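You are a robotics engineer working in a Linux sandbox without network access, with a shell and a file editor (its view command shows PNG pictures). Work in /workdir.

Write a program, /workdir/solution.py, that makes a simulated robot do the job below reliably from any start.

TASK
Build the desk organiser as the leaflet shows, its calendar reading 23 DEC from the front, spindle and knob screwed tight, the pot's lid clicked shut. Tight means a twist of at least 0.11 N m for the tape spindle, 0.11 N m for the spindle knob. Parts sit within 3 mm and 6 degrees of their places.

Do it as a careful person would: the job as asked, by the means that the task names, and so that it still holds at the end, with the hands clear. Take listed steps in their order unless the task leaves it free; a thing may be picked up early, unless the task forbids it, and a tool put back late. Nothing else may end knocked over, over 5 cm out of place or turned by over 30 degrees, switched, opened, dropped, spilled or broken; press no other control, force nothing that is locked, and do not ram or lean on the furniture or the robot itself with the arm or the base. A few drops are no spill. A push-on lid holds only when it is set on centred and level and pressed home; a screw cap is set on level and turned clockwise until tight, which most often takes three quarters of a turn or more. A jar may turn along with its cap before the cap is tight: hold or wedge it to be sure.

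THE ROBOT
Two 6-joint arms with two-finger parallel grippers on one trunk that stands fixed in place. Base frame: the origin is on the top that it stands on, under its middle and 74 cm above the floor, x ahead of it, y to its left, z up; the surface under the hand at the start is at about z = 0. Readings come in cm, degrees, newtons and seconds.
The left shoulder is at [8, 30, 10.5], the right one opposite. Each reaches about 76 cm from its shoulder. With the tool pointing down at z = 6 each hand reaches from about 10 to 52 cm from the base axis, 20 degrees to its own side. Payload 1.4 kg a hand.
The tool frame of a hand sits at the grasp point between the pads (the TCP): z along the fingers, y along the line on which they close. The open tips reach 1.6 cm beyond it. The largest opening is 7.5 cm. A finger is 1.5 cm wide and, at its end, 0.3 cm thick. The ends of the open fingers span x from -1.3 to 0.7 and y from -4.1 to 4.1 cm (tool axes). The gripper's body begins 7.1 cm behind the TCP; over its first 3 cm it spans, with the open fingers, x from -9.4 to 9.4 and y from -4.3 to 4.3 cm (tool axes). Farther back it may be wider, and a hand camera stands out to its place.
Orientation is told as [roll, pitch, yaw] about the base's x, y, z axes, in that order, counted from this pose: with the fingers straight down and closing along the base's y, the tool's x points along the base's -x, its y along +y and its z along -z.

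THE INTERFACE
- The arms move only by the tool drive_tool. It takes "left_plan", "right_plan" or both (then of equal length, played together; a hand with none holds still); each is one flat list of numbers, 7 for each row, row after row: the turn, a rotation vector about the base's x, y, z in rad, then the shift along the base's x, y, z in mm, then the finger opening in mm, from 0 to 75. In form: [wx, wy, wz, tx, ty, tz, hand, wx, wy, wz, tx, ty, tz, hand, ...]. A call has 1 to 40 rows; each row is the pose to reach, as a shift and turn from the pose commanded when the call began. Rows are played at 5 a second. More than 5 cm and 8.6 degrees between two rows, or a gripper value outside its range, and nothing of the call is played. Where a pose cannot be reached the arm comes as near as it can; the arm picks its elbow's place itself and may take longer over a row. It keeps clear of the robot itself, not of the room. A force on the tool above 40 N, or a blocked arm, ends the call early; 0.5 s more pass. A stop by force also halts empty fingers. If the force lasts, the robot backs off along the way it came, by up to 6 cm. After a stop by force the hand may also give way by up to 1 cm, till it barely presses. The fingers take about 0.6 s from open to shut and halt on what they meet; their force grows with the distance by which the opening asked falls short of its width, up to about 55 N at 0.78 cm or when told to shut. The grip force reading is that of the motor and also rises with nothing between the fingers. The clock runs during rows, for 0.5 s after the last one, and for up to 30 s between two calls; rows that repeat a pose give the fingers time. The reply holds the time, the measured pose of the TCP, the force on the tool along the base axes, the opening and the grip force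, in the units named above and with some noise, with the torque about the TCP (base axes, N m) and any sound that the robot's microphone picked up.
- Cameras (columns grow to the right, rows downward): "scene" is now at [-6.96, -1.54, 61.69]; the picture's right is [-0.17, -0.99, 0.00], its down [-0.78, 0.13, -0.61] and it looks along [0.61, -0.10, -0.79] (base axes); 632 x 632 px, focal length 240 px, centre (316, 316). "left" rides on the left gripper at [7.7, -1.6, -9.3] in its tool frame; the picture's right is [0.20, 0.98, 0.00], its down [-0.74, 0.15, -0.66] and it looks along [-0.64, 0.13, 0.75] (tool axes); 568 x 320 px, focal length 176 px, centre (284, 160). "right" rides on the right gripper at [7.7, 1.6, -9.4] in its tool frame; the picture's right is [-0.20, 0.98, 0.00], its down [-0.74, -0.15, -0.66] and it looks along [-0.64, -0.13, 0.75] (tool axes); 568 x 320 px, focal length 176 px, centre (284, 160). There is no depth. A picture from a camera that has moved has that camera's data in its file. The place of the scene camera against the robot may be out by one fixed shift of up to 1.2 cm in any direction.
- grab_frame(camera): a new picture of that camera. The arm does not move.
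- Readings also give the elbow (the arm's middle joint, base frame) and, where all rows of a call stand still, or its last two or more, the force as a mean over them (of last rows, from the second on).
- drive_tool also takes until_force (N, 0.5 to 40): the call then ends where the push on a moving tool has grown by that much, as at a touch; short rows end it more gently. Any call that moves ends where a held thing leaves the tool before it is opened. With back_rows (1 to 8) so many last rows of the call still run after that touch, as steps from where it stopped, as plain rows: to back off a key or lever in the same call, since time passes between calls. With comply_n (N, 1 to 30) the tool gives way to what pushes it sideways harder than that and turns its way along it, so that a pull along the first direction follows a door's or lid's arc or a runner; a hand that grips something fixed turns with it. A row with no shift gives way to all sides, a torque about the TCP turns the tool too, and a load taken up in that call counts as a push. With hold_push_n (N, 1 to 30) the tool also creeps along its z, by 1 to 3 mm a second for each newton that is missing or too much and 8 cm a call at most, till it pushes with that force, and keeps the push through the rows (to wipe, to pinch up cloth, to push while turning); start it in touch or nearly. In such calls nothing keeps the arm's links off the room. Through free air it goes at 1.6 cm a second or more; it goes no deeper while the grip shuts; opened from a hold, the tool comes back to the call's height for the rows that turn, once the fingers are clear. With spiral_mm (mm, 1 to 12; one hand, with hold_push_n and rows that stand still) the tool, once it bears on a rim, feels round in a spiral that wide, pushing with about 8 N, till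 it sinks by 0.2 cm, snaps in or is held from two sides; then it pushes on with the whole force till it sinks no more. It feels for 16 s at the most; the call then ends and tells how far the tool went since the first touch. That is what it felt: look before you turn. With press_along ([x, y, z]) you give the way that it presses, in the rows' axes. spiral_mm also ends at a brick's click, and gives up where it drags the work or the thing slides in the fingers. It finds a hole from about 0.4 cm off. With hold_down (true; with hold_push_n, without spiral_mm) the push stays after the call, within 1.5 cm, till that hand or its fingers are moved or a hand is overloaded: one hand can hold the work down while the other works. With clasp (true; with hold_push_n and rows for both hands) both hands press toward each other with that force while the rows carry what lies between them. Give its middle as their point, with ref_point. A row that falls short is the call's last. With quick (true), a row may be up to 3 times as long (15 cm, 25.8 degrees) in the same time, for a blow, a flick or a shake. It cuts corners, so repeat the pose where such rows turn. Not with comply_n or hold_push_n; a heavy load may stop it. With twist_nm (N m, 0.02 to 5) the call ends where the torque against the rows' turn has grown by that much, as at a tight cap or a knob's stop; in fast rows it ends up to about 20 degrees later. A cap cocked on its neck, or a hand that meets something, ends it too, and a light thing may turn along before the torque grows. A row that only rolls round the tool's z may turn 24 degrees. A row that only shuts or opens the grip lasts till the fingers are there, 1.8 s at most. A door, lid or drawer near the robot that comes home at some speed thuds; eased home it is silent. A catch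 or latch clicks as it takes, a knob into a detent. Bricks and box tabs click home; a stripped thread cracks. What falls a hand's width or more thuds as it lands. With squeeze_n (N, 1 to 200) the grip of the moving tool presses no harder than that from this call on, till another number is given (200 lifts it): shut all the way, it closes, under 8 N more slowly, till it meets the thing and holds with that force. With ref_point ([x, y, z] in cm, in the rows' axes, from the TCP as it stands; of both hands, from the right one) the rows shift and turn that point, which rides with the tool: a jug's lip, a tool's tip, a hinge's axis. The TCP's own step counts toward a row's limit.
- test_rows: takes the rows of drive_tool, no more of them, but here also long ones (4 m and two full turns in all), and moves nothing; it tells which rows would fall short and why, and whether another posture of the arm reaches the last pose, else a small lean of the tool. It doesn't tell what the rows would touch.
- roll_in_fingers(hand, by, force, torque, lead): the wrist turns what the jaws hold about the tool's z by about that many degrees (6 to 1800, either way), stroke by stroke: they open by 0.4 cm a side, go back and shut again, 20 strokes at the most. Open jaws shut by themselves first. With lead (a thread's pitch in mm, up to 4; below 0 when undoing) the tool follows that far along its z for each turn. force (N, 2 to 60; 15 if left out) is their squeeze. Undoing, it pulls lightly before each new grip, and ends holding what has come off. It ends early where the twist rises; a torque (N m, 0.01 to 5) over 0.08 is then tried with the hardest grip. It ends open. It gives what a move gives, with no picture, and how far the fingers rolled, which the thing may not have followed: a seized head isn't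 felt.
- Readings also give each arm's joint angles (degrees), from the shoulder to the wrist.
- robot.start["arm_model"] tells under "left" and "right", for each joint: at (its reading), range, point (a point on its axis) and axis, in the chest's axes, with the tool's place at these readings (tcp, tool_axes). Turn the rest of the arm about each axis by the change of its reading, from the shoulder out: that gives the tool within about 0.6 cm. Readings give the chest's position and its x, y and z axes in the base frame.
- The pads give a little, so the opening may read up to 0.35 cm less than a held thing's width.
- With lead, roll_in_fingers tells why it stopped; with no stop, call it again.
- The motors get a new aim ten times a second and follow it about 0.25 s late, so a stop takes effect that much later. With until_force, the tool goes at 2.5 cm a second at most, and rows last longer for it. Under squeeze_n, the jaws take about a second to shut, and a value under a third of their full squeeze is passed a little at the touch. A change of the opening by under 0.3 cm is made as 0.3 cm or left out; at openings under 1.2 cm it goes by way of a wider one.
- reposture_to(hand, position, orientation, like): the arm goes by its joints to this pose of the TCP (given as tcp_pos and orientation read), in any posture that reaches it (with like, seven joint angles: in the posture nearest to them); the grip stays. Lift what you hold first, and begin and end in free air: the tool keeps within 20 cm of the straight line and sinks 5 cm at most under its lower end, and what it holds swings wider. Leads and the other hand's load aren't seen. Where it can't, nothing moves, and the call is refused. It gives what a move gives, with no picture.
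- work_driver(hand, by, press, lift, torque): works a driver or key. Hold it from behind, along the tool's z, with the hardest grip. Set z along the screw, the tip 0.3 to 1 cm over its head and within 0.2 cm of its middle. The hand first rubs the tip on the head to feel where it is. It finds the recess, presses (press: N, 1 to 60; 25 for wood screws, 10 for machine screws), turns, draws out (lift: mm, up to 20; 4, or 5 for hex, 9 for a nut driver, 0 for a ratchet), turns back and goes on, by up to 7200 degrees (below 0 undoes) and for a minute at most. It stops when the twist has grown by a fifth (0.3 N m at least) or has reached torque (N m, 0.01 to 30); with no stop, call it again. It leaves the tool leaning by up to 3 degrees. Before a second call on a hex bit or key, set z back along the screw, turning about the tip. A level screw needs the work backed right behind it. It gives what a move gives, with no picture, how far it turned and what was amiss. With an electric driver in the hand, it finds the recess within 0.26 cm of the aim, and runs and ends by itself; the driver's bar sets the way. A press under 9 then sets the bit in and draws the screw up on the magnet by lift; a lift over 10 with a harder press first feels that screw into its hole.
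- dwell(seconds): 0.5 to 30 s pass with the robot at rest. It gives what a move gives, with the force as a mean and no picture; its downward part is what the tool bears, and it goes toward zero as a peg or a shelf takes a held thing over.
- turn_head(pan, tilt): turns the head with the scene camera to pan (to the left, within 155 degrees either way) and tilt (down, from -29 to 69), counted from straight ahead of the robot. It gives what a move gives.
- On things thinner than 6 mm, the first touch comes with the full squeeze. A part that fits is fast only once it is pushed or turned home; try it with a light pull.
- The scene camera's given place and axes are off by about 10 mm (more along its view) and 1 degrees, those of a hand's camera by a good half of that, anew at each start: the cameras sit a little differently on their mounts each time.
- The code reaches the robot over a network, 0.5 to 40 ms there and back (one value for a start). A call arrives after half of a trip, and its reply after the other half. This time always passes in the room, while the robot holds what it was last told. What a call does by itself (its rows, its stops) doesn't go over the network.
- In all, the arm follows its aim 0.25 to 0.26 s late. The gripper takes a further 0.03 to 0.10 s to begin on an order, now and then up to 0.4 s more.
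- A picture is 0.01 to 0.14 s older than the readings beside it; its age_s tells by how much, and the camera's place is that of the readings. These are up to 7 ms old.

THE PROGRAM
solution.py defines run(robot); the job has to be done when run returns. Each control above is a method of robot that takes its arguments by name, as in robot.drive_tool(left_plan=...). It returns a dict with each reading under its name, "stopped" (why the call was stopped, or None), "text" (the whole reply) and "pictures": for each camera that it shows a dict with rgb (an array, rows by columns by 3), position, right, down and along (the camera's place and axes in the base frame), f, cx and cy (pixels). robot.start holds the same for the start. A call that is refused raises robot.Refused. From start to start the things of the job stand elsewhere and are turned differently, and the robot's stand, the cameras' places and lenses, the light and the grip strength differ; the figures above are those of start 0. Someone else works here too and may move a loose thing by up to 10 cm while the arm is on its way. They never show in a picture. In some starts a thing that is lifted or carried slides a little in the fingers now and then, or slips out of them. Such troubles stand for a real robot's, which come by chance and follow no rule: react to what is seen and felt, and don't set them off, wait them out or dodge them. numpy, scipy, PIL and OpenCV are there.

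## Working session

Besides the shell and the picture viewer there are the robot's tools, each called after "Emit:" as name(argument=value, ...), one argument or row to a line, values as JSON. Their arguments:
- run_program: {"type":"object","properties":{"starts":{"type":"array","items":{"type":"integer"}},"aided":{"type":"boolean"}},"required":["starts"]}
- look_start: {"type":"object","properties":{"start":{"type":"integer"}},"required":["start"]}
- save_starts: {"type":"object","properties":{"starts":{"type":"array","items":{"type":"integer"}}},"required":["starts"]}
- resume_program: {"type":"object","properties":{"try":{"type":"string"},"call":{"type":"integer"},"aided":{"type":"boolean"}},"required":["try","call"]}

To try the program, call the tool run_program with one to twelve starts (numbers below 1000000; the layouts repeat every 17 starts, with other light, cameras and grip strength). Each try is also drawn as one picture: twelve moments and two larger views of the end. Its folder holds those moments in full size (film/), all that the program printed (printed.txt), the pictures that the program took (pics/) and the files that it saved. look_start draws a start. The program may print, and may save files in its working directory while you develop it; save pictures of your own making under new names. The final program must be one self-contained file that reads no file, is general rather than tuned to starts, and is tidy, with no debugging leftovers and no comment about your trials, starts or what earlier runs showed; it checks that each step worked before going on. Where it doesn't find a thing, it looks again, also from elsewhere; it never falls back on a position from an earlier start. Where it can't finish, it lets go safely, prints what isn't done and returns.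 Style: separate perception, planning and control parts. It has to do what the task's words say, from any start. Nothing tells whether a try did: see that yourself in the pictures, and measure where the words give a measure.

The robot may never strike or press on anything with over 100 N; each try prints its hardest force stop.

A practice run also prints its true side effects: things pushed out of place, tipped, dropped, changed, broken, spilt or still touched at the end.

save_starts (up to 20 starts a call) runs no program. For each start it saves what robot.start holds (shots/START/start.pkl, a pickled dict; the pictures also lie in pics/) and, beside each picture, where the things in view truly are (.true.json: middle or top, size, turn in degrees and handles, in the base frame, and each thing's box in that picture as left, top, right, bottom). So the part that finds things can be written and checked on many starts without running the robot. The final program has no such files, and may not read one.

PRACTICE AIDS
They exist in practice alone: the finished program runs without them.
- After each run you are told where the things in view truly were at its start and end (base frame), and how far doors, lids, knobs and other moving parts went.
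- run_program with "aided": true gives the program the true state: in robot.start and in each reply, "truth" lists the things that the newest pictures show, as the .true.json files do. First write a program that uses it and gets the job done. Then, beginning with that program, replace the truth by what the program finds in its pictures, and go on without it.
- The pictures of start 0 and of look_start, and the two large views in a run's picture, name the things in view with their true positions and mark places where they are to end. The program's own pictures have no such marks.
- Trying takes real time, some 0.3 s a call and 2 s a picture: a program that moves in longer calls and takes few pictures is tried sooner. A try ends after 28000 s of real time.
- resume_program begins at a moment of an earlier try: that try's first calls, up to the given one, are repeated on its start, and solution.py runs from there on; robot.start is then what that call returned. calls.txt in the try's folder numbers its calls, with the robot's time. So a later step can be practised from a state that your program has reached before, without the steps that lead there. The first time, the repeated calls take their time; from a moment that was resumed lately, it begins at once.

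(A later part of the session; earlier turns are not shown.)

View /workdir/v/a.png

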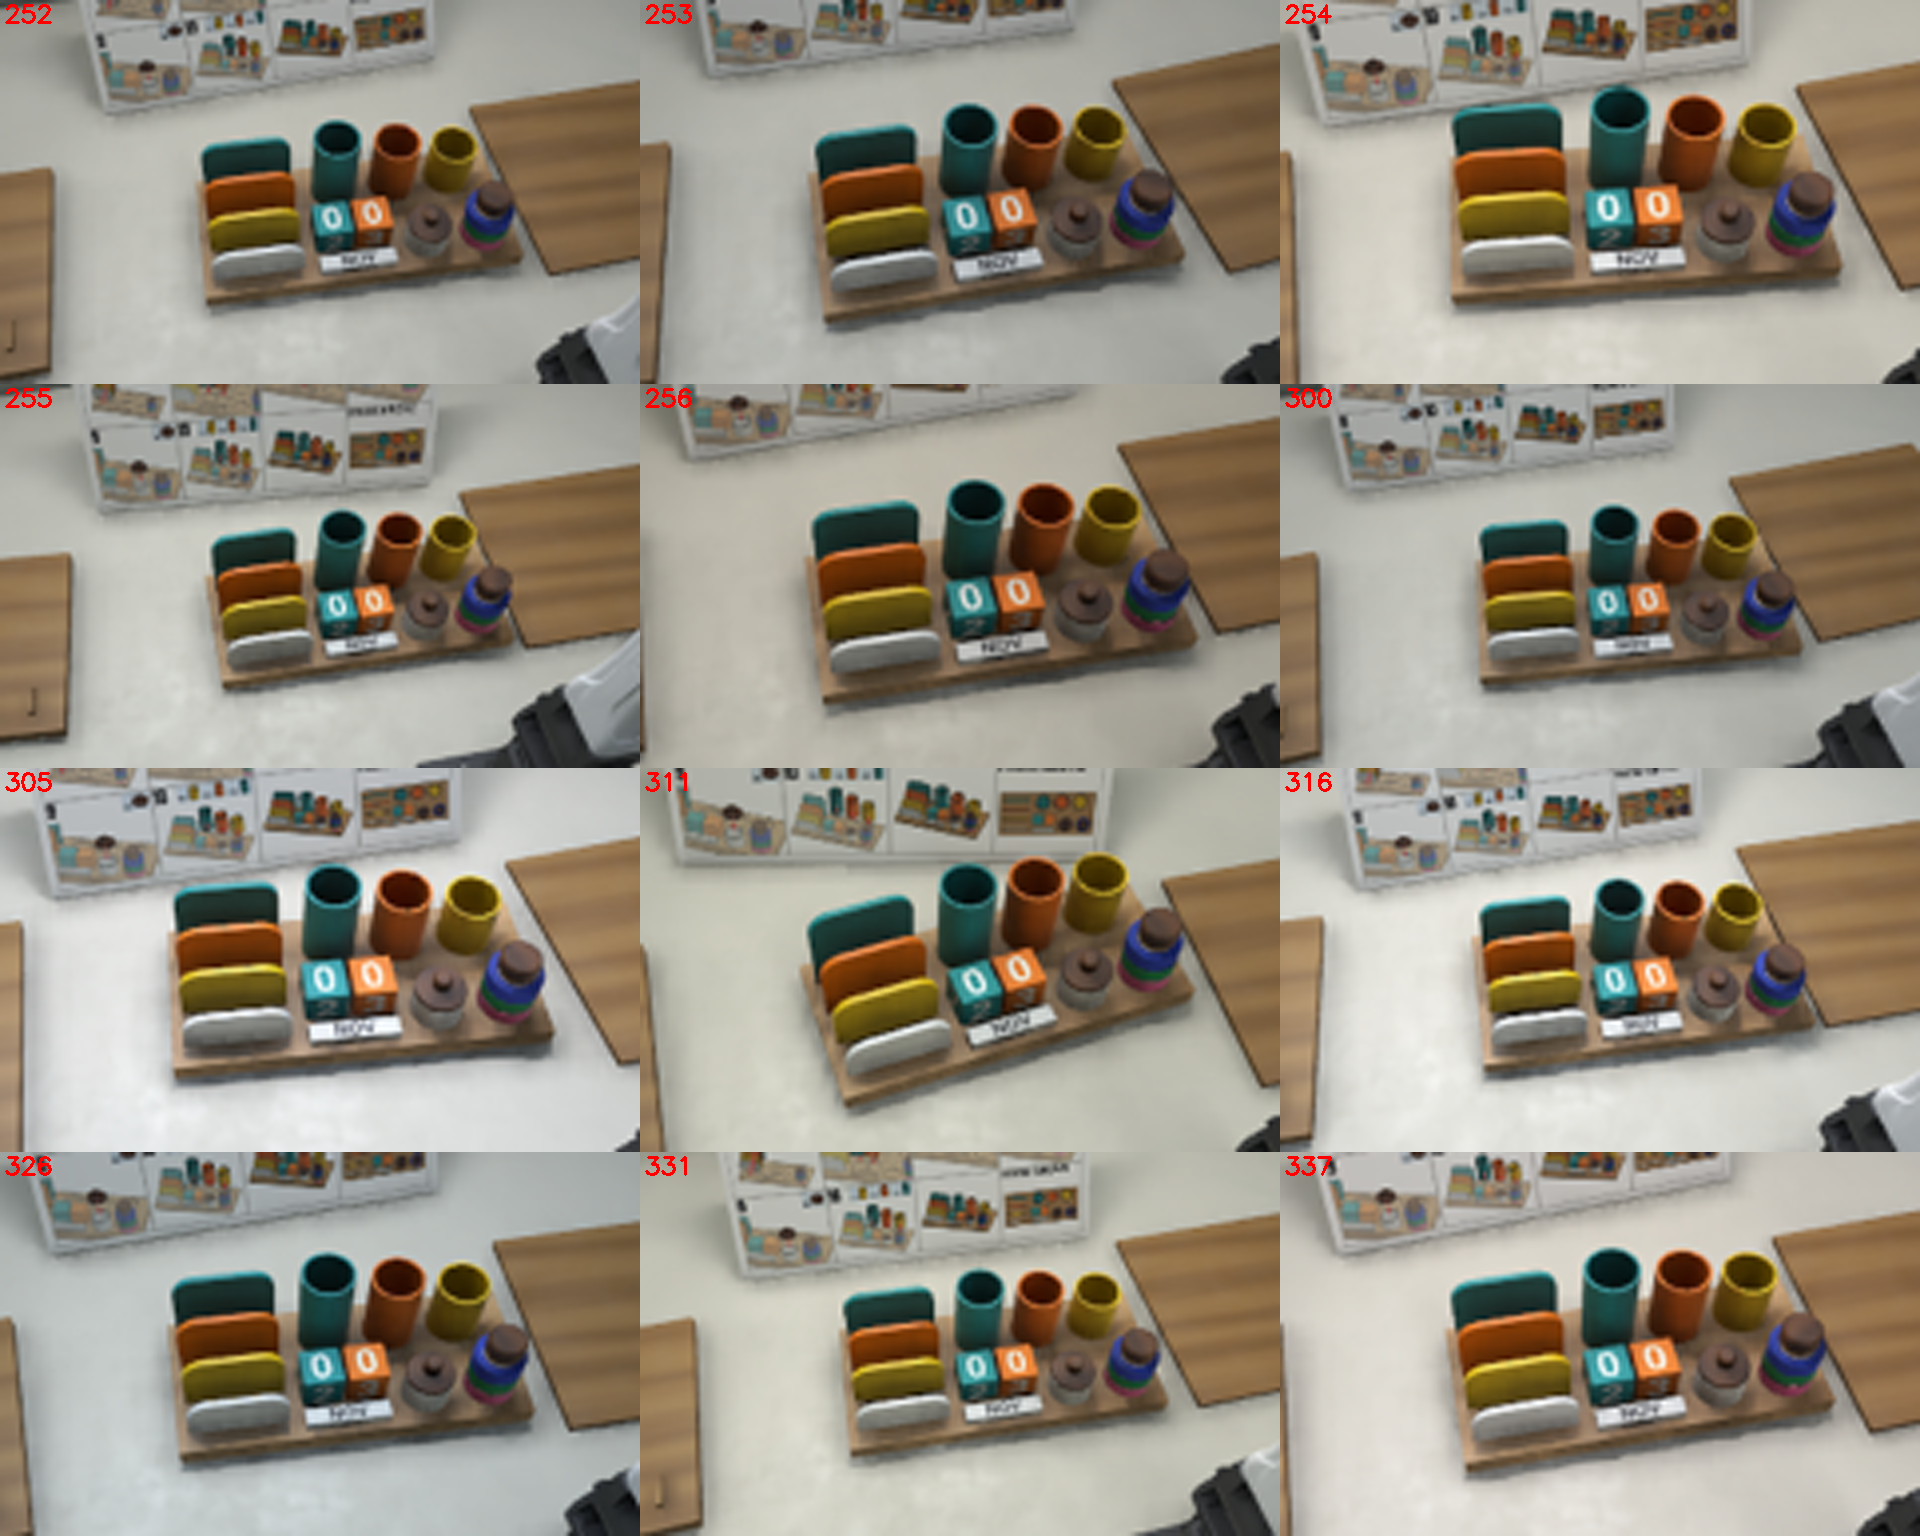

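View /workdir/v/b.png

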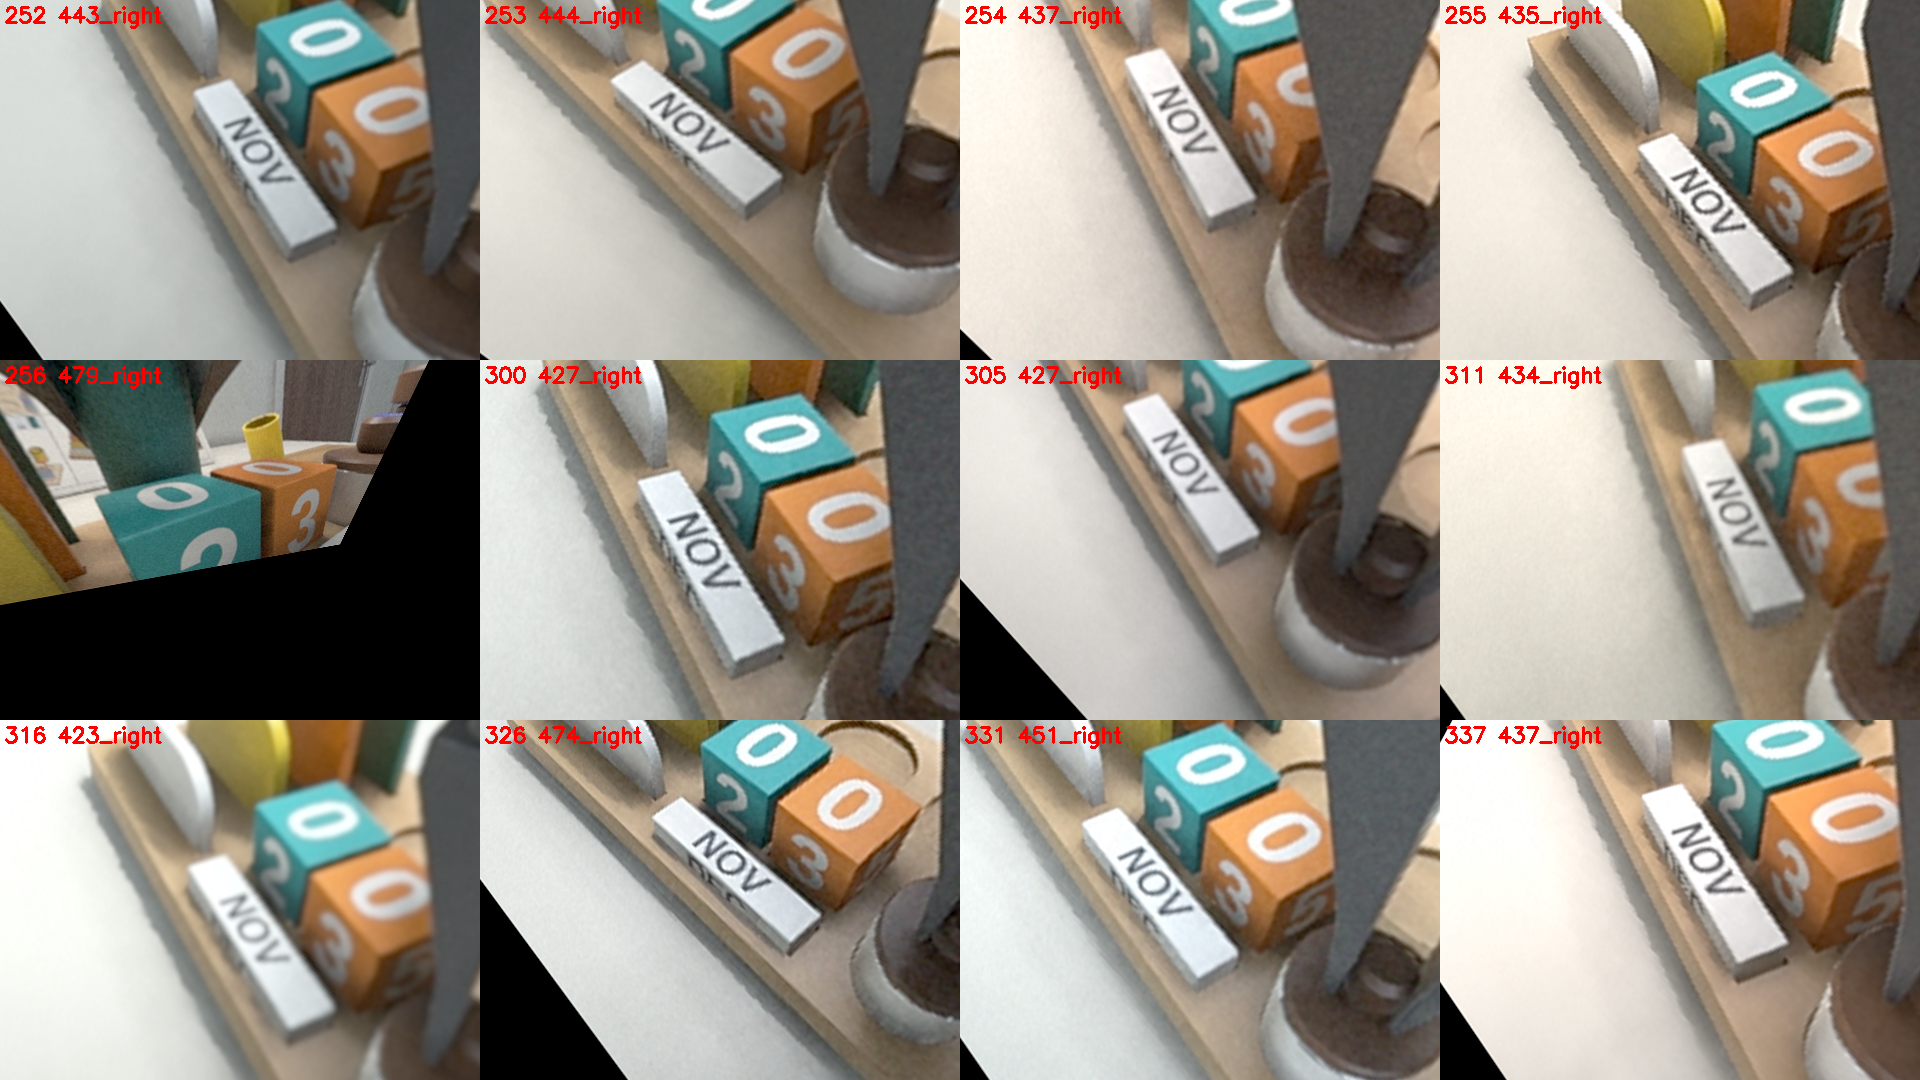

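```bash
cd /workdir && sed -n 128,185p runs/038_start326/calls.txt | tr '\n' ';'; cat src/60_arm.py; python3 - <<'E'
import cv2,numpy as np
ids=[134,136,140,150,159,165,167,171,173]
ims=[]
for i in ids:
    im=cv2.imread(f'/workdir/runs/038_start326/pics/{i:03d}_right.png'); cv2.putText(im,str(i),(5,20),0,0.7,(0,0,255),2); ims.append(im)
cv2.imwrite('/workdir/v/c.png',np.vstack([np.hstack(ims[i:i+3]) for i in (0,3,6)]))
E
```

```text
128 317.9 s drive_tool;129 319.1 s drive_tool;130 320.2 s drive_tool;131 328.5 s drive_tool;132 328.5 s grab_frame;133 330.1 s drive_tool;134 331.9 s drive_tool;135 333.4 s drive_tool;136 335.2 s drive_tool;137 340.2 s drive_tool;138 340.3 s grab_frame;139 342.1 s drive_tool;140 342.1 s grab_frame;141 344.7 s drive_tool;142 346.4 s drive_tool;143 346.5 s grab_frame;144 348.9 s drive_tool;145 348.9 s grab_frame;146 353.9 s drive_tool;147 353.9 s grab_frame;148 355.7 s drive_tool;149 356.6 s drive_tool;150 357.6 s drive_tool;151 359.1 s drive_tool;152 360.9 s drive_tool;153 365.5 s drive_tool;154 365.5 s grab_frame;155 367.3 s drive_tool;156 367.3 s grab_frame;157 368.5 s drive_tool;158 370.6 s drive_tool;159 370.7 s grab_frame;160 376.4 s drive_tool;161 380.6 s drive_tool;162 380.6 s grab_frame;163 382.1 s drive_tool;164 391.7 s drive_tool;165 395.8 s drive_tool;166 395.9 s grab_frame;167 397.2 s drive_tool;168 408.4 s drive_tool;169 412.3 s drive_tool;170 412.3 s grab_frame;171 413.8 s drive_tool;172 424.6 s drive_tool;173 428.8 s drive_tool;174 428.8 s grab_frame;175 430.3 s drive_tool;176 441.9 s drive_tool;177 446.0 s drive_tool;178 446.1 s grab_frame;179 447.6 s drive_tool;180 458.3 s drive_tool;181 462.5 s drive_tool;182 462.5 s grab_frame;183 464.0 s drive_tool;184 476.0 s drive_tool;185 480.1 s drive_tool;# ---------------------------------------------------------------------------
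# Control: moving one arm
# ---------------------------------------------------------------------------


class Setback(Exception):
    """A step did not go as planned."""


class Arm:
    """Brings a hand's true pose where it is wanted. Each command leads by as much as its joint trails."""

    TRAIL = Hand.FRICTION + Hand.BACKLASH
    FREE_LEAN = 24 * DEG
    TOUCH = 5.0

    def __init__(self, robot, world, side):
        self.robot, self.world, self.side = robot, world, side
        self.hand = world.hands[side]
        self.chain = self.hand.chain
        self.command, self.opening = self.hand.joints, self.hand.opening
        self.snapped = self.bearing = False

    def drive(self, rows, **options):
        """Plays rows of joint commands in one call. Tells whether nothing stopped the arm."""
        origin, tools = self.chain.forward(self.command), self.chain.forward(np.array(rows))
        turns = Rotation.from_matrix(tools[:, :3, :3] @ origin[:3, :3].T).as_rotvec()
        plan = np.c_[turns, 10 * (tools[:, :3, 3] - origin[:3, 3]), np.full(len(tools), 10 * min(self.opening, WIDEST))]
        try:
            reply = self.robot.drive_tool(**{f"{self.side}_plan": plan.ravel().tolist()}, **options)
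        except self.robot.Refused as refusal:
            self.command = self.hand.reading
            raise Setback(f"a move was refused: {refusal}") from refusal
        self.world.read(reply, self.side, rows)
        short = "out of reach" in reply["text"]
        self.command = self.hand.reading if reply["stopped"] or short else rows[-1]
        self.bearing = reply[f"{self.side}_wrist_force"][2] > self.TOUCH
        self.snapped |= any(sound in str(reply.get("heard")) for sound in ("snap", "click"))
        part = self.world.load_of(self.hand)
        if part and self.opening == 0 and self.hand.opening < part.held_width - 0.35:
            part.dropped()
            raise Setback(f"the {part.name} slipped out")
        if short:
            raise Setback("the arm fell short")
        return not reply["stopped"]

    def play(self, path, speeds, pace=7 * DEG, pause=False, **options):
        """Follows some postures, at speeds in cm a row and turning by pace a row at most;
        with pause the fingers move first."""
        tools = self.chain.forward(path)
        steps = np.diff(path, axis=0)
        lengths = np.maximum(np.linalg.norm(np.diff(tools[:, :3, 3], axis=0), axis=1),
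                             0.6 * np.linalg.norm(steps * LEVERS, axis=1))
        turns = Rotation.from_matrix(tools[1:, :3, :3] @ tools[:-1, :3, :3].swapaxes(1, 2)).magnitude()
        gone = lengths.cumsum() - lengths / 2
        speeds = np.minimum(speeds, 0.3 + 0.6 * np.minimum(gone, lengths.sum() - gone))
        times = np.r_[0, (np.maximum(lengths / speeds, turns / pace) + 1e-6).cumsum()]
        ticks = np.linspace(0, times[-1], math.ceil(times[-1]) + 1)
        postures = np.transpose([np.interp(ticks, times, column) for column in path.T])
        rows, lead, last = [self.command] * int(pause), self.lead(), self.hand.joints
        for joints in postures[1:]:
            moving = abs(joints - last) > 0.04 * DEG
            lead, last = np.where(moving, self.TRAIL * np.sign(joints - last), lead), np.where(moving, joints, last)
            rows.append(joints + lead)
        rows.append(rows[-1])
        return all(self.drive(chunk, **options) for chunk in np.array_split(rows, math.ceil(len(rows) / 40)))

    def lead(self):
        """The share of the command's lead over the readings that friction accounts for."""
        return np.clip(self.command - self.hand.joints, -1.2 * self.TRAIL, 1.2 * self.TRAIL)

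    def relax(self):
        """The command cannot be far from the readings, unless the tool bears on something or a joint is at its end."""
        trace_lag(self)
        if self.bearing or self.hand.margin(self.hand.joints) < 4 * DEG:
            self.ease()
        self.command = self.hand.joints + self.lead()

    def ease(self):
        """Takes a hard push off whatever the tool bears on."""
        for _ in range(2):
            lag = difference(self.chain.forward(self.hand.joints), self.chain.forward(self.command))
            if norm(lag[:3]) > 0.45 or norm(lag[3:]) > 2.5 * DEG:
                self.drive(np.linspace(self.command, self.hand.joints, 4)[1:])

    def glide(self, goal, speed=1.5, leeway=DEG, **options):
        """Moves the tool along a straight line, as far as the joints' ranges let it."""
        here, step = self.hand.joints, difference(self.hand.pose, goal)
        shares = np.linspace(0, 1, 3 + int(2 * norm(step[:3]) + 20 * norm(step[3:])))[1:]
        path = self.hand.joints_near(np.array([nudged(self.hand.pose, share * step) for share in shares]), leeway)
        low, high = self.hand.limits(path)
        within = path.clip(np.minimum(low, here), np.maximum(high, here))
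        if abs(path - within).max() > leeway:
            raise Setback("a place is out of reach")
        return self.play(np.vstack([here, within]), speed, **options)

    def move(self, goal, speed=1.5):
        """A straight move through free air."""
        if not self.glide(goal, speed):
            raise Setback("the arm was stopped")
        self.relax()

    def settle(self, goal, tolerance, point=(0, 0, 0), height_weight=1.0):
        """Corrects the tool's pose until a point in its axes is in place."""
        for _ in range(3):
            miss, turn = apply(goal, point) - apply(self.hand.pose, point), difference(self.hand.pose, goal)[3:]
            trace("settle", miss, difference(self.hand.pose, goal)[3:] / DEG)
            if norm(miss * [1, 1, height_weight]) < tolerance and norm(turn) < tolerance / 7:
                return
            self.move(goal)
        if norm(apply(goal, point) - apply(self.hand.pose, point)) > 0.6:
            raise Setback("the hand did not get to its place")

    def travel(self, joints, opening=None):
        """Goes to a posture, round everything that is known; empty fingers first take a new opening."""
        space, load = Space(self.world, self.side), self.world.load_of(self.hand)
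        change = opening is not None and abs(opening - self.hand.opening) > 0.3
        if change:
            roomy = space.room_to_open(opening)
            if norm(roomy - self.hand.joints) > DEG:
                self.travel(roomy)
            self.opening = opening
        body = loaded_body(self.hand.opening, load, load.local) if load else gripper_body(self.opening)
        route = space.route(self.hand.joints, joints, body)
        if route is None:
            raise Setback("there is no free way")
        if not self.play(route[0], np.clip(route[1][1:], 0.8, 3.0 if load else 3.5), pause=change):
            raise Setback("the arm was stopped")
        self.relax()

    def park(self):
        self.travel(self.hand.joints_for(PARKED[self.side]), None if self.world.load_of(self.hand) else WIDEST)

    def withdraw(self, part, opening):
        """Opens the fingers and takes them up and away from a part."""
        tool, self.opening = self.hand.pose, min(opening, WIDEST)
        goal = shifted(tool, (way_out_length(part, part.pose, tool) + 0.6) * way_out(tool))
        for _ in range(3):
            if self.glide(goal, 1.0, self.FREE_LEAN, pause=True) and self.hand.pose[2, 3] > goal[2, 3] - 0.5:
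                return self.relax()
        raise Setback("the fingers did not come clear")

    def grip(self, squeeze):
        self.opening = 0
        self.drive([self.command], squeeze_n=squeeze)

    def rub(self, goal, sweep, drift):
        """Swings the tool to and fro about a pose, while it drifts to one side and the other."""
        swings = np.sin(np.arange(41) * math.pi / 4)
        drifts = np.interp(np.arange(41), (0, 6, 14, 36, 40), (0, 0, 1, -1, 0))
        self.play(self.hand.joints_for(shifted(goal, swings[:, None] * sweep + drifts[:, None] * drift)), 0.25)

    def press(self, goal, depth, newtons):
        """Aims below a pose, which makes the soft arm bear down, up to a force."""
        self.drive(self.hand.joints_for(shifted(goal, -np.linspace(0.3, depth, 14)[:, None] * Z)), until_force=newtons)
        self.ease()
```

View /workdir/v/c.png

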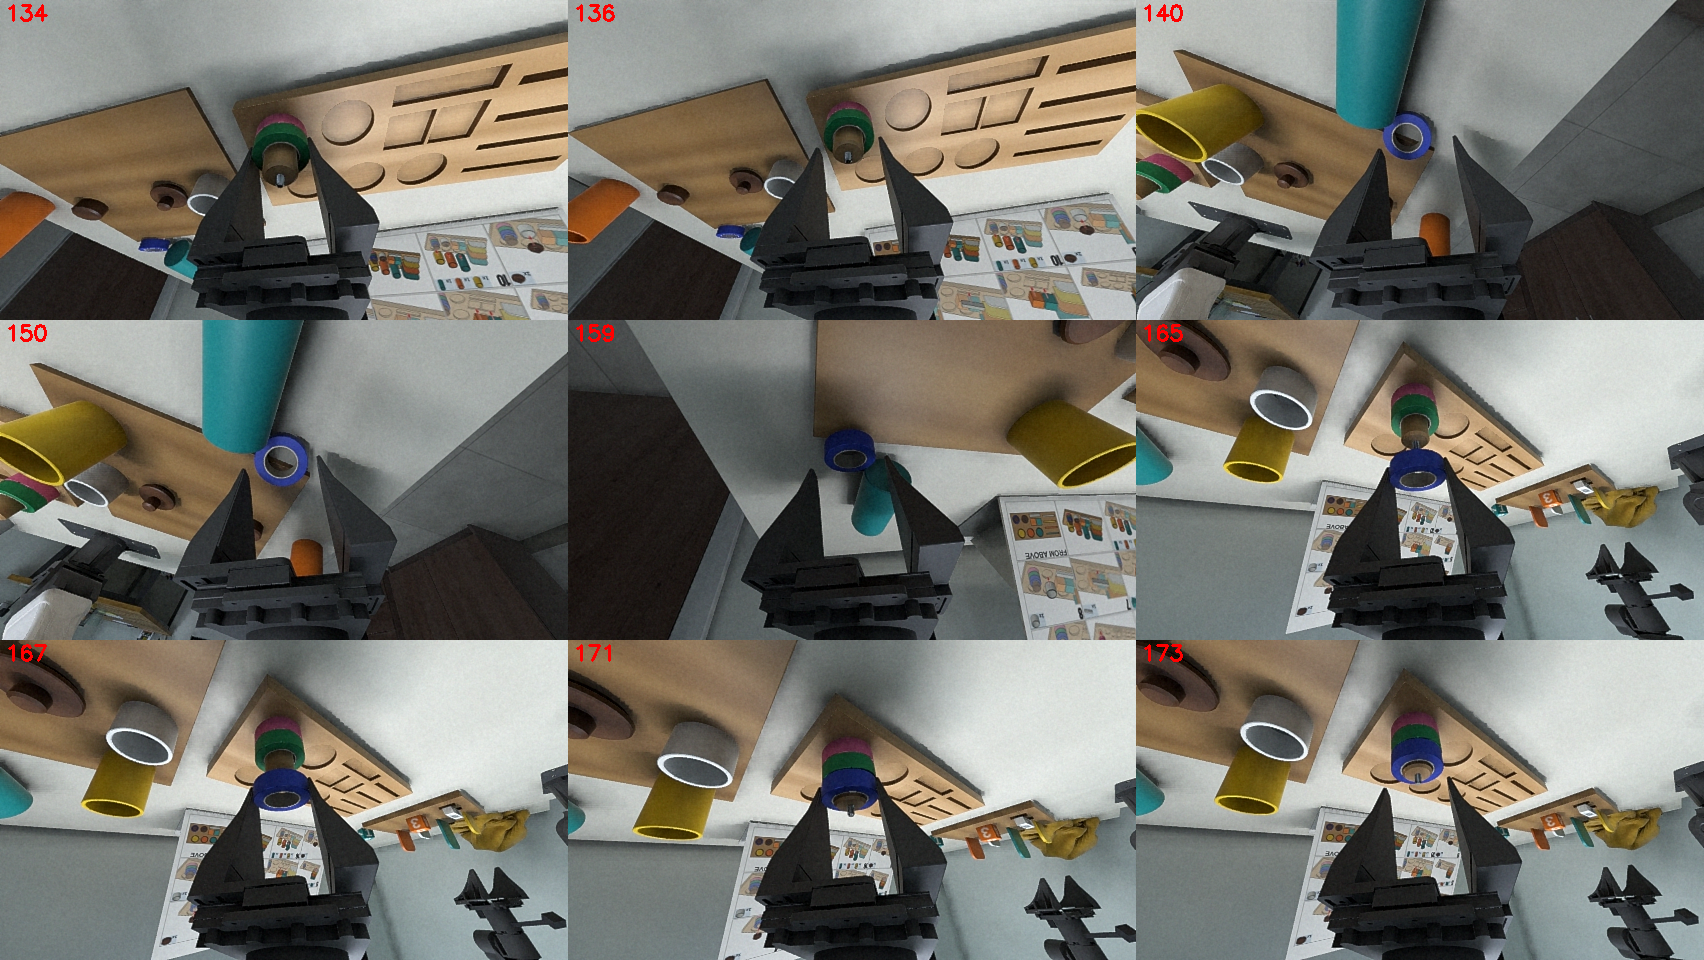

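```bash
cd /workdir && cat src/24_gripper.py; cat runs/038_start326/pics/140_right.json; echo; cat runs/038_start326/pics/150_right.json; echo; sed -n 108,131p runs/038_start326/calls.txt | tr '\n' ';'
```

```text
# ---------------------------------------------------------------------------
# The gripper, in the tool's axes
# ---------------------------------------------------------------------------

WIDEST = 7.5
# Sections of a finger: z, the x of its belly, and its thickness. Its back lies at x = 0.7.
FINGER = np.array([(1.6, -0.55, 0.28), (0.8, -1.24, 0.42), (-0.5, -2.22, 0.65), (-1.2, -2.7, 0.8),
                   (-2.0, -3.24, 1.13), (-3.4, -4.5, 1.71), (-4.3, -5.9, 2.1), (-4.9, -7.3, 2.33),
                   (-5.3, -9.3, 2.45), (-7.1, -9.3, 2.45)])


def finger_solid(first, last, side):
    return Solid([(x, side * y, z) for z, belly, thickness in FINGER[first:last + 1]
                  for x in (belly, 0.7) for y in (0, thickness)])


FINGER_SOLIDS = [(side, finger_solid(*span, side)) for side in (1, -1) for span in ((0, 3), (3, 7), (7, 9))]
RAIL = box((-9.4, -4.3, -9.3), (0.7, 4.3, -7.1))
CARRIAGE = box((-9.4, -4.3, -7.1), (0.7, 4.3, -6.2))
MOTOR = prism(circle(3.0, (-4.4, 0), 12), -19.0, -9.3)
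CAMERA_ARM = Solid([(x, side * y, z) for side in (1, -1) for x, y, z in
                    ((0.7, 2.5, -9.3), (0.7, 2.5, -13.5), (7.0, 3.2, -8.6), (9.6, 3.2, -8.2), (10.2, 3.2, -12.5))])
# The corners of the gripper's side view: fingertip, heel and camera.
GRIPPER_PROFILE = np.array([(0.7, 0, 1.6), (-0.55, 0, 1.6), (-9.3, 0, -5.3), (9.9, 0, -7.9)])


def finger_shape(opening):
    """The fingers' edges as the hand's own camera sees them."""
    rows = []
    for side in (1, -1):
        def at(x, y, z):
            return x, side * (y + opening / 2), z
        for a, b in ((at(0.7, 0.3, 1.45), at(0.7, 0.74, -1.0)), (at(0.7, 0.88, -1.4), at(0.7, 2.29, -4.8))):
            rows.append(edge_rows(a, b, X, side * Y, OUTLINE, UNSEEN, trim=0))
        belly = [at(-0.64, 0, 1.45), at(-1.24, 0, 0.8), at(-2.22, 0, -0.5), at(-3.24, 0, -2.0)]
        for a, b in zip(belly, belly[1:]):
            rows.append(edge_rows(a, b, -side * Y, unit((-1, 0, 0.7)), OUTLINE, UNSEEN, trim=0))
        rows.append(edge_rows(at(0.7, 0, 1.6), at(0.7, 0.16, 1.6), X, Z, OUTLINE, UNSEEN))
    return Shape("black", [], edges=np.vstack(rows))


def gripper_solids(opening):
    """The gripper's solids, each with its pose in the tool's axes."""
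    fingers = [(solid, pose(side * opening / 2 * Y)) for side, solid in FINGER_SOLIDS]
    return fingers + [(solid, np.eye(4)) for solid in (CARRIAGE, RAIL, MOTOR)]
{"position": [50.34, -58.43, 15.27], "right": [0.3111, -0.9456, -0.096], "down": [-0.7137, -0.2991, 0.6334], "along": [-0.6275, -0.1285, -0.7679], "f": 175.5, "cx": 284.0, "cy": 160.0, "age_s": 0.051}
{"position": [49.71, -57.87, 13.45], "right": [0.3054, -0.943, -0.1323], "down": [-0.6961, -0.3159, 0.6446], "along": [-0.6497, -0.1048, -0.7529], "f": 175.5, "cx": 284.0, "cy": 160.0, "age_s": 0.036}
108 289.7 s drive_tool;109 289.7 s grab_frame;110 292.0 s drive_tool;111 292.1 s grab_frame;112 299.7 s drive_tool;113 300.8 s drive_tool;114 302.0 s drive_tool;115 302.0 s grab_frame;116 303.7 s drive_tool;117 304.8 s drive_tool;118 306.2 s drive_tool;119 307.3 s drive_tool;120 308.5 s drive_tool;121 309.6 s drive_tool;122 311.5 s drive_tool;123 312.6 s drive_tool;124 312.7 s grab_frame;125 314.3 s drive_tool;126 315.4 s drive_tool;127 316.8 s drive_tool;128 317.9 s drive_tool;129 319.1 s drive_tool;130 320.2 s drive_tool;131 328.5 s drive_tool;
```

```bash
cd /workdir && cat src/50_routes.py src/55_moves.py
```

```text
# ---------------------------------------------------------------------------
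# Planning: free space, routes and viewpoints
# ---------------------------------------------------------------------------

ROOM = 1.6
TALLEST_PART = 10.5
# How far the gripper goes for a radian of each joint.
LEVERS = np.array([40, 35, 30, 24, 18, 12])
PARKED = {"left": hand_pose((26, 44, 17), 35 * DEG, 8 * DEG), "right": hand_pose((6, -56, 17), -90 * DEG, 8 * DEG)}


def padded(points, pad):
    return np.c_[points, np.full(len(points), pad)]


@functools.cache
def surface_of(solid, step):
    return solid.surface(step)


def gripper_body(opening):
    """Points on the gripper, each with the padding that it needs."""
    fingers = [padded(surface_of(solid, 0.7 if solid.centre[2] > -2 else 1.3) + side * opening / 2 * Y, 0.0)
               for side, solid in FINGER_SOLIDS]
    return np.vstack(fingers + [padded(surface_of(solid, 2.4), 0.4) for solid in (RAIL, MOTOR, CAMERA_ARM)])


def loaded_body(opening, part, in_hand):
    load = [padded(apply(in_hand, surface_of(solid, 1.2)), 0.0) for solid in part.shape.solids]
    return np.vstack([gripper_body(opening)] + load)


class Space:
    """What one arm can run into; alone takes it that the other arm has made way.
    Each obstacle has the clearance that a grasp should keep from it."""

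    def __init__(self, world, side, without=None, alone=False):
        self.hand = world.hands[side]
        other_arm = [] if alone else world.arm_solids(SIDES[1 - SIDES.index(side)])
        rows = [(solid, place, 1.0, ROOM) for solid, place in other_arm + [(POST, pose())]]
        for thing in world.known():
            if thing is not without and thing.parent is not self.hand:
                pad = 0.7 if thing.name == "leaflet" or not (thing.sure or thing.fixture) else 0.0
                wish = 0.3 if thing.fixture and not pad else 0.8 if thing.seated else ROOM
                rows += [(solid, place, pad, wish) for solid, place in thing.placed_solids()]
        self.obstacles = [row[:3] for row in rows]
        self.wishes = np.array([0.3, 0.3] + [row[3] for row in rows])
        self.blind = bool(world.missing())
        self.camera = world.mounts[side][:3, 3] + (0.6, 0, -0.6)

    def own_gap(self, joints):
        """How far the camera keeps from its own upper arm, and the palm from the shoulder."""
        points, _, tools = self.hand.chain.frames(joints)
        camera, palm = (apply_each(tools, np.array([self.camera, (-1, 0, -6)])) - points[:, [1]]).swapaxes(0, 1)
        along = unit(points[:, 2] - points[:, 1])
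        beside = camera - along * (camera * along).sum(1, keepdims=True).clip(0, Chain.UPPER)
        return np.minimum(np.linalg.norm(beside, axis=1) - 6.6, np.linalg.norm(palm, axis=1) - 11.7)

    def gaps(self, joints, body):
        """For each posture, its distance from the table, from its own arm and from each obstacle."""
        points, tools = self.hand.frames_at(joints)
        shares = np.linspace(0.2, 1, 5)[:, None]
        links = [points[:, [i]] + shares * (points[:, [i + 1]] - points[:, [i]]) for i in (2, 3)]
        cloud = np.concatenate([apply_each(tools, body[:, :3])] + links, 1)
        pads = np.r_[body[:, 3], np.full(10, 4.5)]
        lowest = cloud[..., 2] - pads
        gaps = np.full((len(joints), len(self.wishes)), 2 * ROOM)
        gaps[:, 0], gaps[:, 1] = lowest.min(1), self.own_gap(joints)
        low, high = (cloud - pads[:, None]).min(1), (cloud + pads[:, None]).max(1)
        for column, (solid, place, pad) in enumerate(self.obstacles, 2):
            corners = apply(place, solid.corners)
            least, most = corners.min(0) - 2 * ROOM - pad, corners.max(0) + 2 * ROOM + pad
            near = ((high > least) & (low < most)).all(1)
            rows, columns = np.nonzero(near[:, None] & (lowest < most[2]))
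            if len(rows):
                distances = solid.distance(apply(inverse(place), cloud[rows, columns])) - pads[columns] - pad
                np.minimum.at(gaps[:, column], rows, distances)
        return gaps

    def clearance(self, joints, body):
        """For each posture, its clearance and how little a route should like it."""
        gaps = self.gaps(joints, body)
        clearance = np.minimum(gaps.min(1), gaps[:, 0] - TALLEST_PART * self.blind)
        lowness = np.maximum(TALLEST_PART + ROOM - gaps[:, 0], 0)
        return clearance, 0.5 * np.maximum(2 * ROOM - clearance, 0) ** 2 + 0.3 * lowness

    def room_to_open(self, opening):
        """The nearest posture in which the fingers can safely take another opening."""
        here, change = self.hand.joints, abs(opening - self.hand.opening)
        body = np.vstack([gripper_body(width) for width in np.linspace(self.hand.opening, opening, 2 + int(change))])
        postures = np.vstack([here, self.waypoints(here, here, 12, np.random.default_rng(0))])
        lack = np.maximum(0.8 - self.gaps(postures, body).min(1), 0)
        return postures[(np.linalg.norm((postures - here) * LEVERS, axis=1) + 100 * lack).argmin()]

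    def waypoints(self, start, end, count, random):
        """Postures above and between two others; where the wrist can bend no farther, the tool leans outward."""
        chain = self.hand.chain
        shifts = random.normal(0, 0.4, (count, 3))
        shifts[:6], shifts[:, 2] = 0, 1
        shifts *= np.r_[1.5, 3, 5, 7, 10, 13, random.uniform(2, 16, count - 6)][:, None]
        a, b = (chain.solve(shifted(chain.forward(joints), shifts)) for joints in (start, end))
        middles = a + random.uniform(0, 1, (count, 6)) * (b - a)
        middles += random.normal((0, -8, 4, 0, 0, 0), (5, 12, 12, 8, 8, 15), (count, 6)) * DEG
        postures = np.vstack([a, b, middles]).clip(Chain.LOW, Chain.HIGH)
        low, high = self.hand.limits(postures)
        return postures.clip(low + 2 * DEG, high - 2 * DEG)

    def route(self, start, end, body, count=24):
        """The postures and clearances along a safe way, or None. Legs are checked once they look best."""
        if self.gaps(end[None], body).min() < -0.2:
            return None
        nodes = np.vstack([start, end, self.waypoints(start, end, count, np.random.default_rng(count))])
        clearance, dislike = self.clearance(nodes, body)

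        def needed(joints):
            away = np.linalg.norm((joints[:, None] - nodes[:2]) * LEVERS, axis=2)
            return np.minimum((clearance[:2] - 0.15 + 0.1 * np.maximum(away - 8, 0)).min(1), ROOM)

        lengths = np.linalg.norm((nodes[:, None] - nodes) * LEVERS, axis=2)
        weights = np.where(clearance >= needed(nodes), 1 + dislike, math.inf)
        costs, legs = (lengths + 1e-6) * (weights[:, None] + weights) / 2 + 1, {}
        while len(legs) < 25 * count:
            _, before = dijkstra(costs, indices=0, return_predecessors=True)
            if before[1] < 0:
                break
            way = [(before[1], 1)]
            while way[0][0]:
                way.insert(0, (before[way[0][0]], way[0][0]))
            if all(leg in legs for leg in way):
                return [np.concatenate(column) for column in zip(*(legs[leg] for leg in way))]
            for a, b in set(way) - set(legs):
                joints = np.linspace(nodes[a], nodes[b], 2 + int(lengths[a, b] / 1.5))
                gaps, dislikes = self.clearance(joints, body)
                legs[a, b] = joints, gaps
                costs[a, b] = lengths[a, b] * (1 + dislikes.mean()) + 1 if (gaps >= needed(joints)).all() else math.inf
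        return self.route(start, end, body, 3 * count) if count < 70 else None


def reach_cost(hand, joints):
    margin = hand.margin(joints)
    return np.where(margin > DEG, 3 * DEG / np.maximum(margin, DEG), math.inf)


def next_sight(world, part, busy):
    """A thing that is still in doubt and the point to look at for it, or None twice."""
    here = world.hands[busy or "right"].pose[:3, 3]
    sights = [(thing, thing.pose[:3, 3]) for thing in world.known()
              if not (thing.fixture or thing.holder or thing.sure and (thing.legible or thing is not part))]
    for thing in world.missing():
        near = np.exp(-0.5 * (np.linalg.norm(world.ground - world.likely_place(thing), axis=1) / 13) ** 2)
        chance = (near + 0.01) / (1 + thing.searched) ** 2
        spread = np.exp(-(np.linalg.norm(world.ground[:, None] - world.ground, axis=2) / 8) ** 2)
        sights.append((thing, world.ground[(spread @ chance).argmax()]))
    return min(sights, key=lambda sight: norm(sight[1] - here), default=(None, None))


def plan_view(world, thing, target, earlier, busy, sides):
    """An arm and its posture for a close look at a point, unlike the earlier camera places."""
    stances = itertools.product(np.arange(-180, 180, 15) * DEG, (0, 5, 11), (4 * DEG, 14 * DEG, 28 * DEG))
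    yaws, backs, leans = np.array(list(stances)).T
    spots = target * [1, 1, 0] - backs[:, None] * (rot_z(yaws) @ X) + 15.5 * Z
    tools, options = hand_pose(spots, yaws, leans), []
    for side in sides:
        hand = world.hands[side]
        joints = hand.joints_for(tools)
        cameras = tools @ world.cameras[side].local
        sight = target - cameras[:, :3, 3]
        costs = reach_cost(hand, joints) + np.linalg.norm(sight, axis=1) / 4 + 1.5 * (side != busy)
        costs += np.linalg.norm((joints - hand.joints) * LEVERS, axis=1) / 40
        costs += 8 * np.maximum(0.85 - (unit(sight) * cameras[:, :3, 2]).sum(1), 0)
        if thing.known and thing.kind.round and not thing.legible:
            costs -= 15 * abs(unit(sight) @ thing.pose[:3, 2])
        if thing.known and thing.kind.slots and thing.last_seen is not None:
            costs -= 8 * abs(unit(sight) @ thing.pose[:3, 1])
        for place in earlier:
            costs += 6 * np.exp(-(np.linalg.norm(cameras[:, :3, 3] - place, axis=1) / 8) ** 2)
        options += [(costs[i], side, joints[i], tools[i]) for i in np.argsort(costs)[:40] if costs[i] < math.inf]
    spaces, best = {side: Space(world, side, alone=True) for side in sides}, (math.inf, None, None)
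    for cost, side, joints, tool in sorted(options, key=lambda row: row[0]):
        if cost < best[0] and spaces[side].gaps(joints[None], gripper_body(WIDEST)).min() > ROOM:
            cost += 8 * world.hidden_share(side, tool, target, WIDEST)
            best = min(best, (cost, side, joints), key=lambda row: row[0])
    return best[1:]
# ---------------------------------------------------------------------------
# Planning: grasps, and the moves that bring a part to its seat
# ---------------------------------------------------------------------------

PICK_GAP, TIGHT_GAP, RELEASE_GAP = 0.7, 0.35, 0.2
REGRASP_COST, TURNABOUT_COST = 6.0, 2.5
# grasp is the tool's pose in the part's axes, and opening that of the fingers round the part's width.
# The part is to be turned by spin against its spot: a pose on the table or in the rack, or None for its seat.
Move = collections.namedtuple("Move", "side grasp width opening spin spot")


@functools.cache
def grasps_of(kind):
    """Tool poses in a part's axes, the width between the pads in each, and its cost."""
    rows = []
    for grip in kind.grips:
        first = X if grip.closing @ Z else -Z
        for angle in np.arange(-180, 180, 7.5):
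            along = rot(grip.closing * angle * DEG) @ first
            rotation = np.c_[np.cross(grip.closing, along), grip.closing, along]
            rows += [(pose(point - depth * along, rotation), grip.width, 0.4 * i + 0.8 * k + 1.5 * abs(point[0]))
                     for i, point in enumerate(grip.points) for k, depth in enumerate(grip.depths)
                     if abs(angle) <= grip.lean]
    return [np.array(column) for column in zip(*rows)]


def way_out(tool):
    """The most upward direction in which open fingers can leave what is between them."""
    return unit(Z - tool[:3, 1] * tool[2, 1])


def way_out_length(part, place, tool):
    """How far the open fingers have to go to be clear of the part."""
    top = apply(place, part.shape.corners)[:, 2].max()
    return max(top + 1.0 - apply(tool, 1.6 * Z)[2], 2.0)


def screw_stroke(world, side, part, grasp, sense):
    """The postures along the longest stroke that an arm can make round a part on its stud."""
    hand, seat = world.hands[side], seat_pose(world, part)
    angles = sense * np.arange(48) * 5 * DEG
    heights = seat_error(world, part)[0][2] + PITCH * np.minimum(angles, 0) / (2 * math.pi)
    spins = rot_z(yaw_of(inverse(seat) @ hand.pose @ inverse(grasp)) + angles)
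    joints = hand.joints_for(seat @ pose(heights[:, None] * Z, spins) @ grasp)
    margins = hand.margin(joints)
    gaps = Space(world, side, part).gaps(joints, gripper_body(part.shape.size[0] + 2 * PICK_GAP))
    free = (margins >= min(4 * DEG, margins[0])) & (gaps >= np.minimum(0.3, gaps[0] - 0.2)).all(1)
    return np.vstack([hand.joints, joints[1:max(2, np.r_[free, False].argmin())]])


def free_slots(world, part):
    """Poses in which the part could be put back into the rack."""
    others = [thing for thing in world.known() if not thing.fixture and thing is not part]
    points = surface_of(part.shape.solids[0], 1.2)
    slots = [world.things["rack"].pose @ slot for slot in part.kind.slots]
    free = [slot for slot in slots
            if all(thing.shape.distance(apply(inverse(thing.pose) @ slot, points)).min() > 1 for thing in others)]
    return np.reshape([slot @ part.kind.spins for slot in free], (-1, 4, 4))


def free_spots(world, part):
    """Poses in which the part could be put down on flat, open ground."""
    points = grid_points((13, 46), (-62, 24), 3.0)
    radius = part.shape.radius
    around = world.floor((points[:, None] + circle(radius + 1, sides=12)).reshape(-1, 2)).reshape(len(points), -1)
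    floors = world.floor(points)
    room = np.linalg.norm(points[:, None] - [hand.chain.foot[:2] for hand in world.hands.values()], axis=2).min(1) - 12
    for thing in world.known():
        if thing is not part and thing.name not in ("tray", "rack"):
            level = apply(inverse(thing.pose), np.c_[points, floors + 1])
            room = np.minimum(room, thing.shape.distance(level) - radius)
    merit = np.where((np.ptp(np.c_[around, floors], axis=1) < 0.1) & (room > 1.5), np.minimum(room, 7), -math.inf)
    merit -= 0.06 * sum(np.linalg.norm(points - place[:2, 3], axis=1) for place in (part.pose, seat_pose(world, part)))
    attitudes, period = [], 360 if part.kind.round else part.kind.period
    for rest, turn in itertools.product(part.kind.rests, [UPRIGHT] if part.kind.round else part.kind.turns):
        if abs(rest @ turn @ part.shape.size)[2] < 5 or part.kind.round:
            attitudes += [rot_z(yaw * DEG) @ rest @ turn for yaw in range(0, period, 15)]
    attitudes = np.reshape(attitudes, (-1, 3, 3))
    heights = -(attitudes[:, 2] @ part.shape.corners.T).min(1)
    spots = []
    while len(spots) < 12 and merit.max() > -math.inf:
        best = merit.argmax()
        spots.append(pose(np.r_[points[best], floors[best]] + heights[:, None] * Z, attitudes))
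        merit[np.linalg.norm(points - points[best], axis=1) < 7] = -math.inf
    return np.reshape(spots, (-1, 4, 4))


class MovePlanner:
    """Searches for the cheapest chain of picks and placings, with either arm, from where a part
    lies to its seat. Costs are rough at first, and are made exact only along the best chain."""

    def __init__(self, world, part, gap):
        self.world, self.part, self.kind, self.gap = world, part, part.kind, gap
        self.grasps, self.widths, self.preferences = grasps_of(part.kind)
        if part.holder:
            self.grasps = np.concatenate([inverse(part.local)[None], self.grasps])
            self.widths, self.preferences = np.r_[part.held_width + 0.1, self.widths], np.r_[0, self.preferences]
        self.spaces = {side: Space(world, side, part, alone=True) for side in SIDES}
        self.places, self.roles = np.zeros((0, 4, 4)), np.zeros(0, str)
        self.costs, self.exact = np.zeros((0, 2 * len(self.grasps))), set()
        self.add(part.pose @ self.kind.spins, "source")
        self.held = len(self.grasps) * (part.holder is world.hands[SIDES[1]]) if part.holder else None
        if part.holder:
            self.costs[:] = math.inf
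            self.costs[0, self.held], self.exact = 0.0, {(0, self.held)}
        self.add(seat_pose(world, part) @ self.kind.spins, "seat")
        if len(self.kind.spins) == 2:
            # A part that fits either way round keeps, if it can, the facing in which it came.
            self.costs[1::2] += TURNABOUT_COST

    def add(self, places, role):
        upward = np.einsum("pi,gij->pgj", places[:, 2], self.grasps)
        down, cant = -upward[..., 2], abs(upward[..., 1])
        bottoms = (places[:, 2, :3] @ self.part.shape.corners.T).min(1) + places[:, 2, 3]
        lowest = (upward[..., :3] @ GRIPPER_PROFILE.T).min(-1) + upward[..., 3]
        fit = (down > 0.3) & (cant < 0.4) & (lowest > bottoms[:, None] + 0.15)
        if role == "seat" and self.kind.fastening:
            fit &= self.grasps[:, 2, 2] < -0.993
        rows, columns = np.nonzero(fit)
        tools = places[rows] @ self.grasps[columns]
        costs = np.full((len(places), 2, len(self.grasps)), math.inf)
        screwed = role == "seat" and self.kind.fastening == "screw"
        for index, side in enumerate(SIDES):
            hand = self.world.hands[side]
            joints = hand.joints_for(tools)
            reach = reach_cost(hand, joints) + 5 * screwed * (joints[:, 5] > 0)
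            costs[:, index][fit] = reach + (np.arccos(down[fit].clip(-1, 1)) / (25 * DEG)) ** 2 + 4 * cant[fit]
        costs += self.preferences / 2
        for failure in self.part.failures:
            near = np.linalg.norm(tools[:, :2, 3] - failure[:2, 3], axis=1) < 4
            likeness = np.exp(((tools[:, :3, :3] * failure[:3, :3]).sum((1, 2)) - 3) / 0.15)
            costs[rows, :, columns] += (2 * near * likeness)[:, None]
        self.places, self.roles = np.concatenate([self.places, places]), np.r_[self.roles, [role] * len(places)]
        self.costs = np.vstack([self.costs, costs.reshape(-1, self.costs.shape[1])])

    def column(self, column):
        index, grasp = divmod(column, len(self.grasps))
        return SIDES[index], self.grasps[grasp], self.widths[grasp]

    def crowding(self, row, column):
        """The cost of what stands near the gripper on its way in and out."""
        side, grasp, width = self.column(column)
        space, place, seat = self.spaces[side], self.places[row], self.roles[row] == "seat"
        tool = place @ grasp
        length = max(way_out_length(self.part, place, tool), seat * (self.kind.entry + 2.0))
        joints = space.hand.joints_for(shifted(tool, np.linspace(0, length, 6)[:, None] * way_out(tool)))
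        opening = min(width + (RELEASE_GAP if seat else 2 * self.gap), WIDEST)
        body = gripper_body(opening)
        gaps = space.gaps(joints, body).min(0)
        own = (self.part.shape.distance(apply(grasp, body[:, :3])) - body[:, 3]).min()
        # A grasp that is already made may count on the tipping by which the part goes in.
        margin, least = space.hand.margin(joints).min(), -7 * DEG if seat and column == self.held else DEG / 2
        if min(gaps.min(), own) < (-0.1 if seat else 0.1) or margin < least:
            return math.inf
        hidden_share = self.world.hidden_share(side, shifted(tool, length * Z), place[:3, 3], opening, self.part)
        cost = 0.6 * np.maximum(1 / (gaps.clip(0) + 0.05) - 1 / space.wishes, 0).sum() + 3 * hidden_share
        return cost + (3 * DEG / max(margin, DEG) if seat else 6 * hidden_share ** 4)

    def cheapest(self):
        """The cost of the best chain by the present costs, and its links: from, column, to."""
        ahead, stages = np.where(self.roles == "seat", 0.0, math.inf), []
        for _ in range(3 if "spot" in self.roles else 1):
            landing = self.costs + np.where(self.roles == "source", math.inf, ahead)[:, None]
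            total = self.costs + landing.min(0) + REGRASP_COST
            stages.append((total.argmin(1), landing.argmin(0)))
            ahead = np.where(self.roles == "seat", 0.0, total.min(1))
        row = np.where(self.roles == "source", ahead, math.inf).argmin()
        cost, chain = ahead[row], []
        for columns, rows in reversed(stages):
            if cost < math.inf and self.roles[row] != "seat":
                chain.append((row, columns[row], rows[columns[row]]))
                row = chain[-1][2]
        return cost, chain

    def search(self, rounds):
        for _ in range(rounds):
            cost, chain = self.cheapest()
            rough = {(row, column) for start, column, end in chain for row in (start, end)} - self.exact
            if not rough:
                return cost, chain
            for entry in rough:
                self.costs[entry] += self.crowding(*entry)
            self.exact |= rough
        unchecked = np.ones(self.costs.shape, bool)
        unchecked[tuple(zip(*self.exact))] = False
        kept, self.costs = self.costs, np.where(unchecked, math.inf, self.costs)
        best, self.costs = self.cheapest(), kept
        return best

    def first_move(self):
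        """The move to make now, or None."""
        cost, chain = self.search(400)
        if cost > 2 * REGRASP_COST + 6 and not self.part.seated:
            self.add((free_slots if self.kind.slots else free_spots)(self.world, self.part), "spot")
            cost, chain = self.search(300)
        if cost == math.inf:
            return None
        start, column, end = chain[0]
        side, grasp, width = self.column(column)
        spin, opening = self.kind.spins[start], min(width + 2 * self.gap, WIDEST)
        if self.roles[end] == "spot":
            return Move(side, spin @ grasp, width, opening, np.eye(4), self.places[end] @ inverse(spin))
        seated_spin = self.kind.spins[end - len(self.kind.spins)]
        return Move(side, spin @ grasp, width, opening, seated_spin @ inverse(spin), None)


def plan_move(world, part):
    """The next move for a part, or None; where there is little room the fingers open less widely."""
    return MovePlanner(world, part, PICK_GAP).first_move() or MovePlanner(world, part, TIGHT_GAP).first_move()
```

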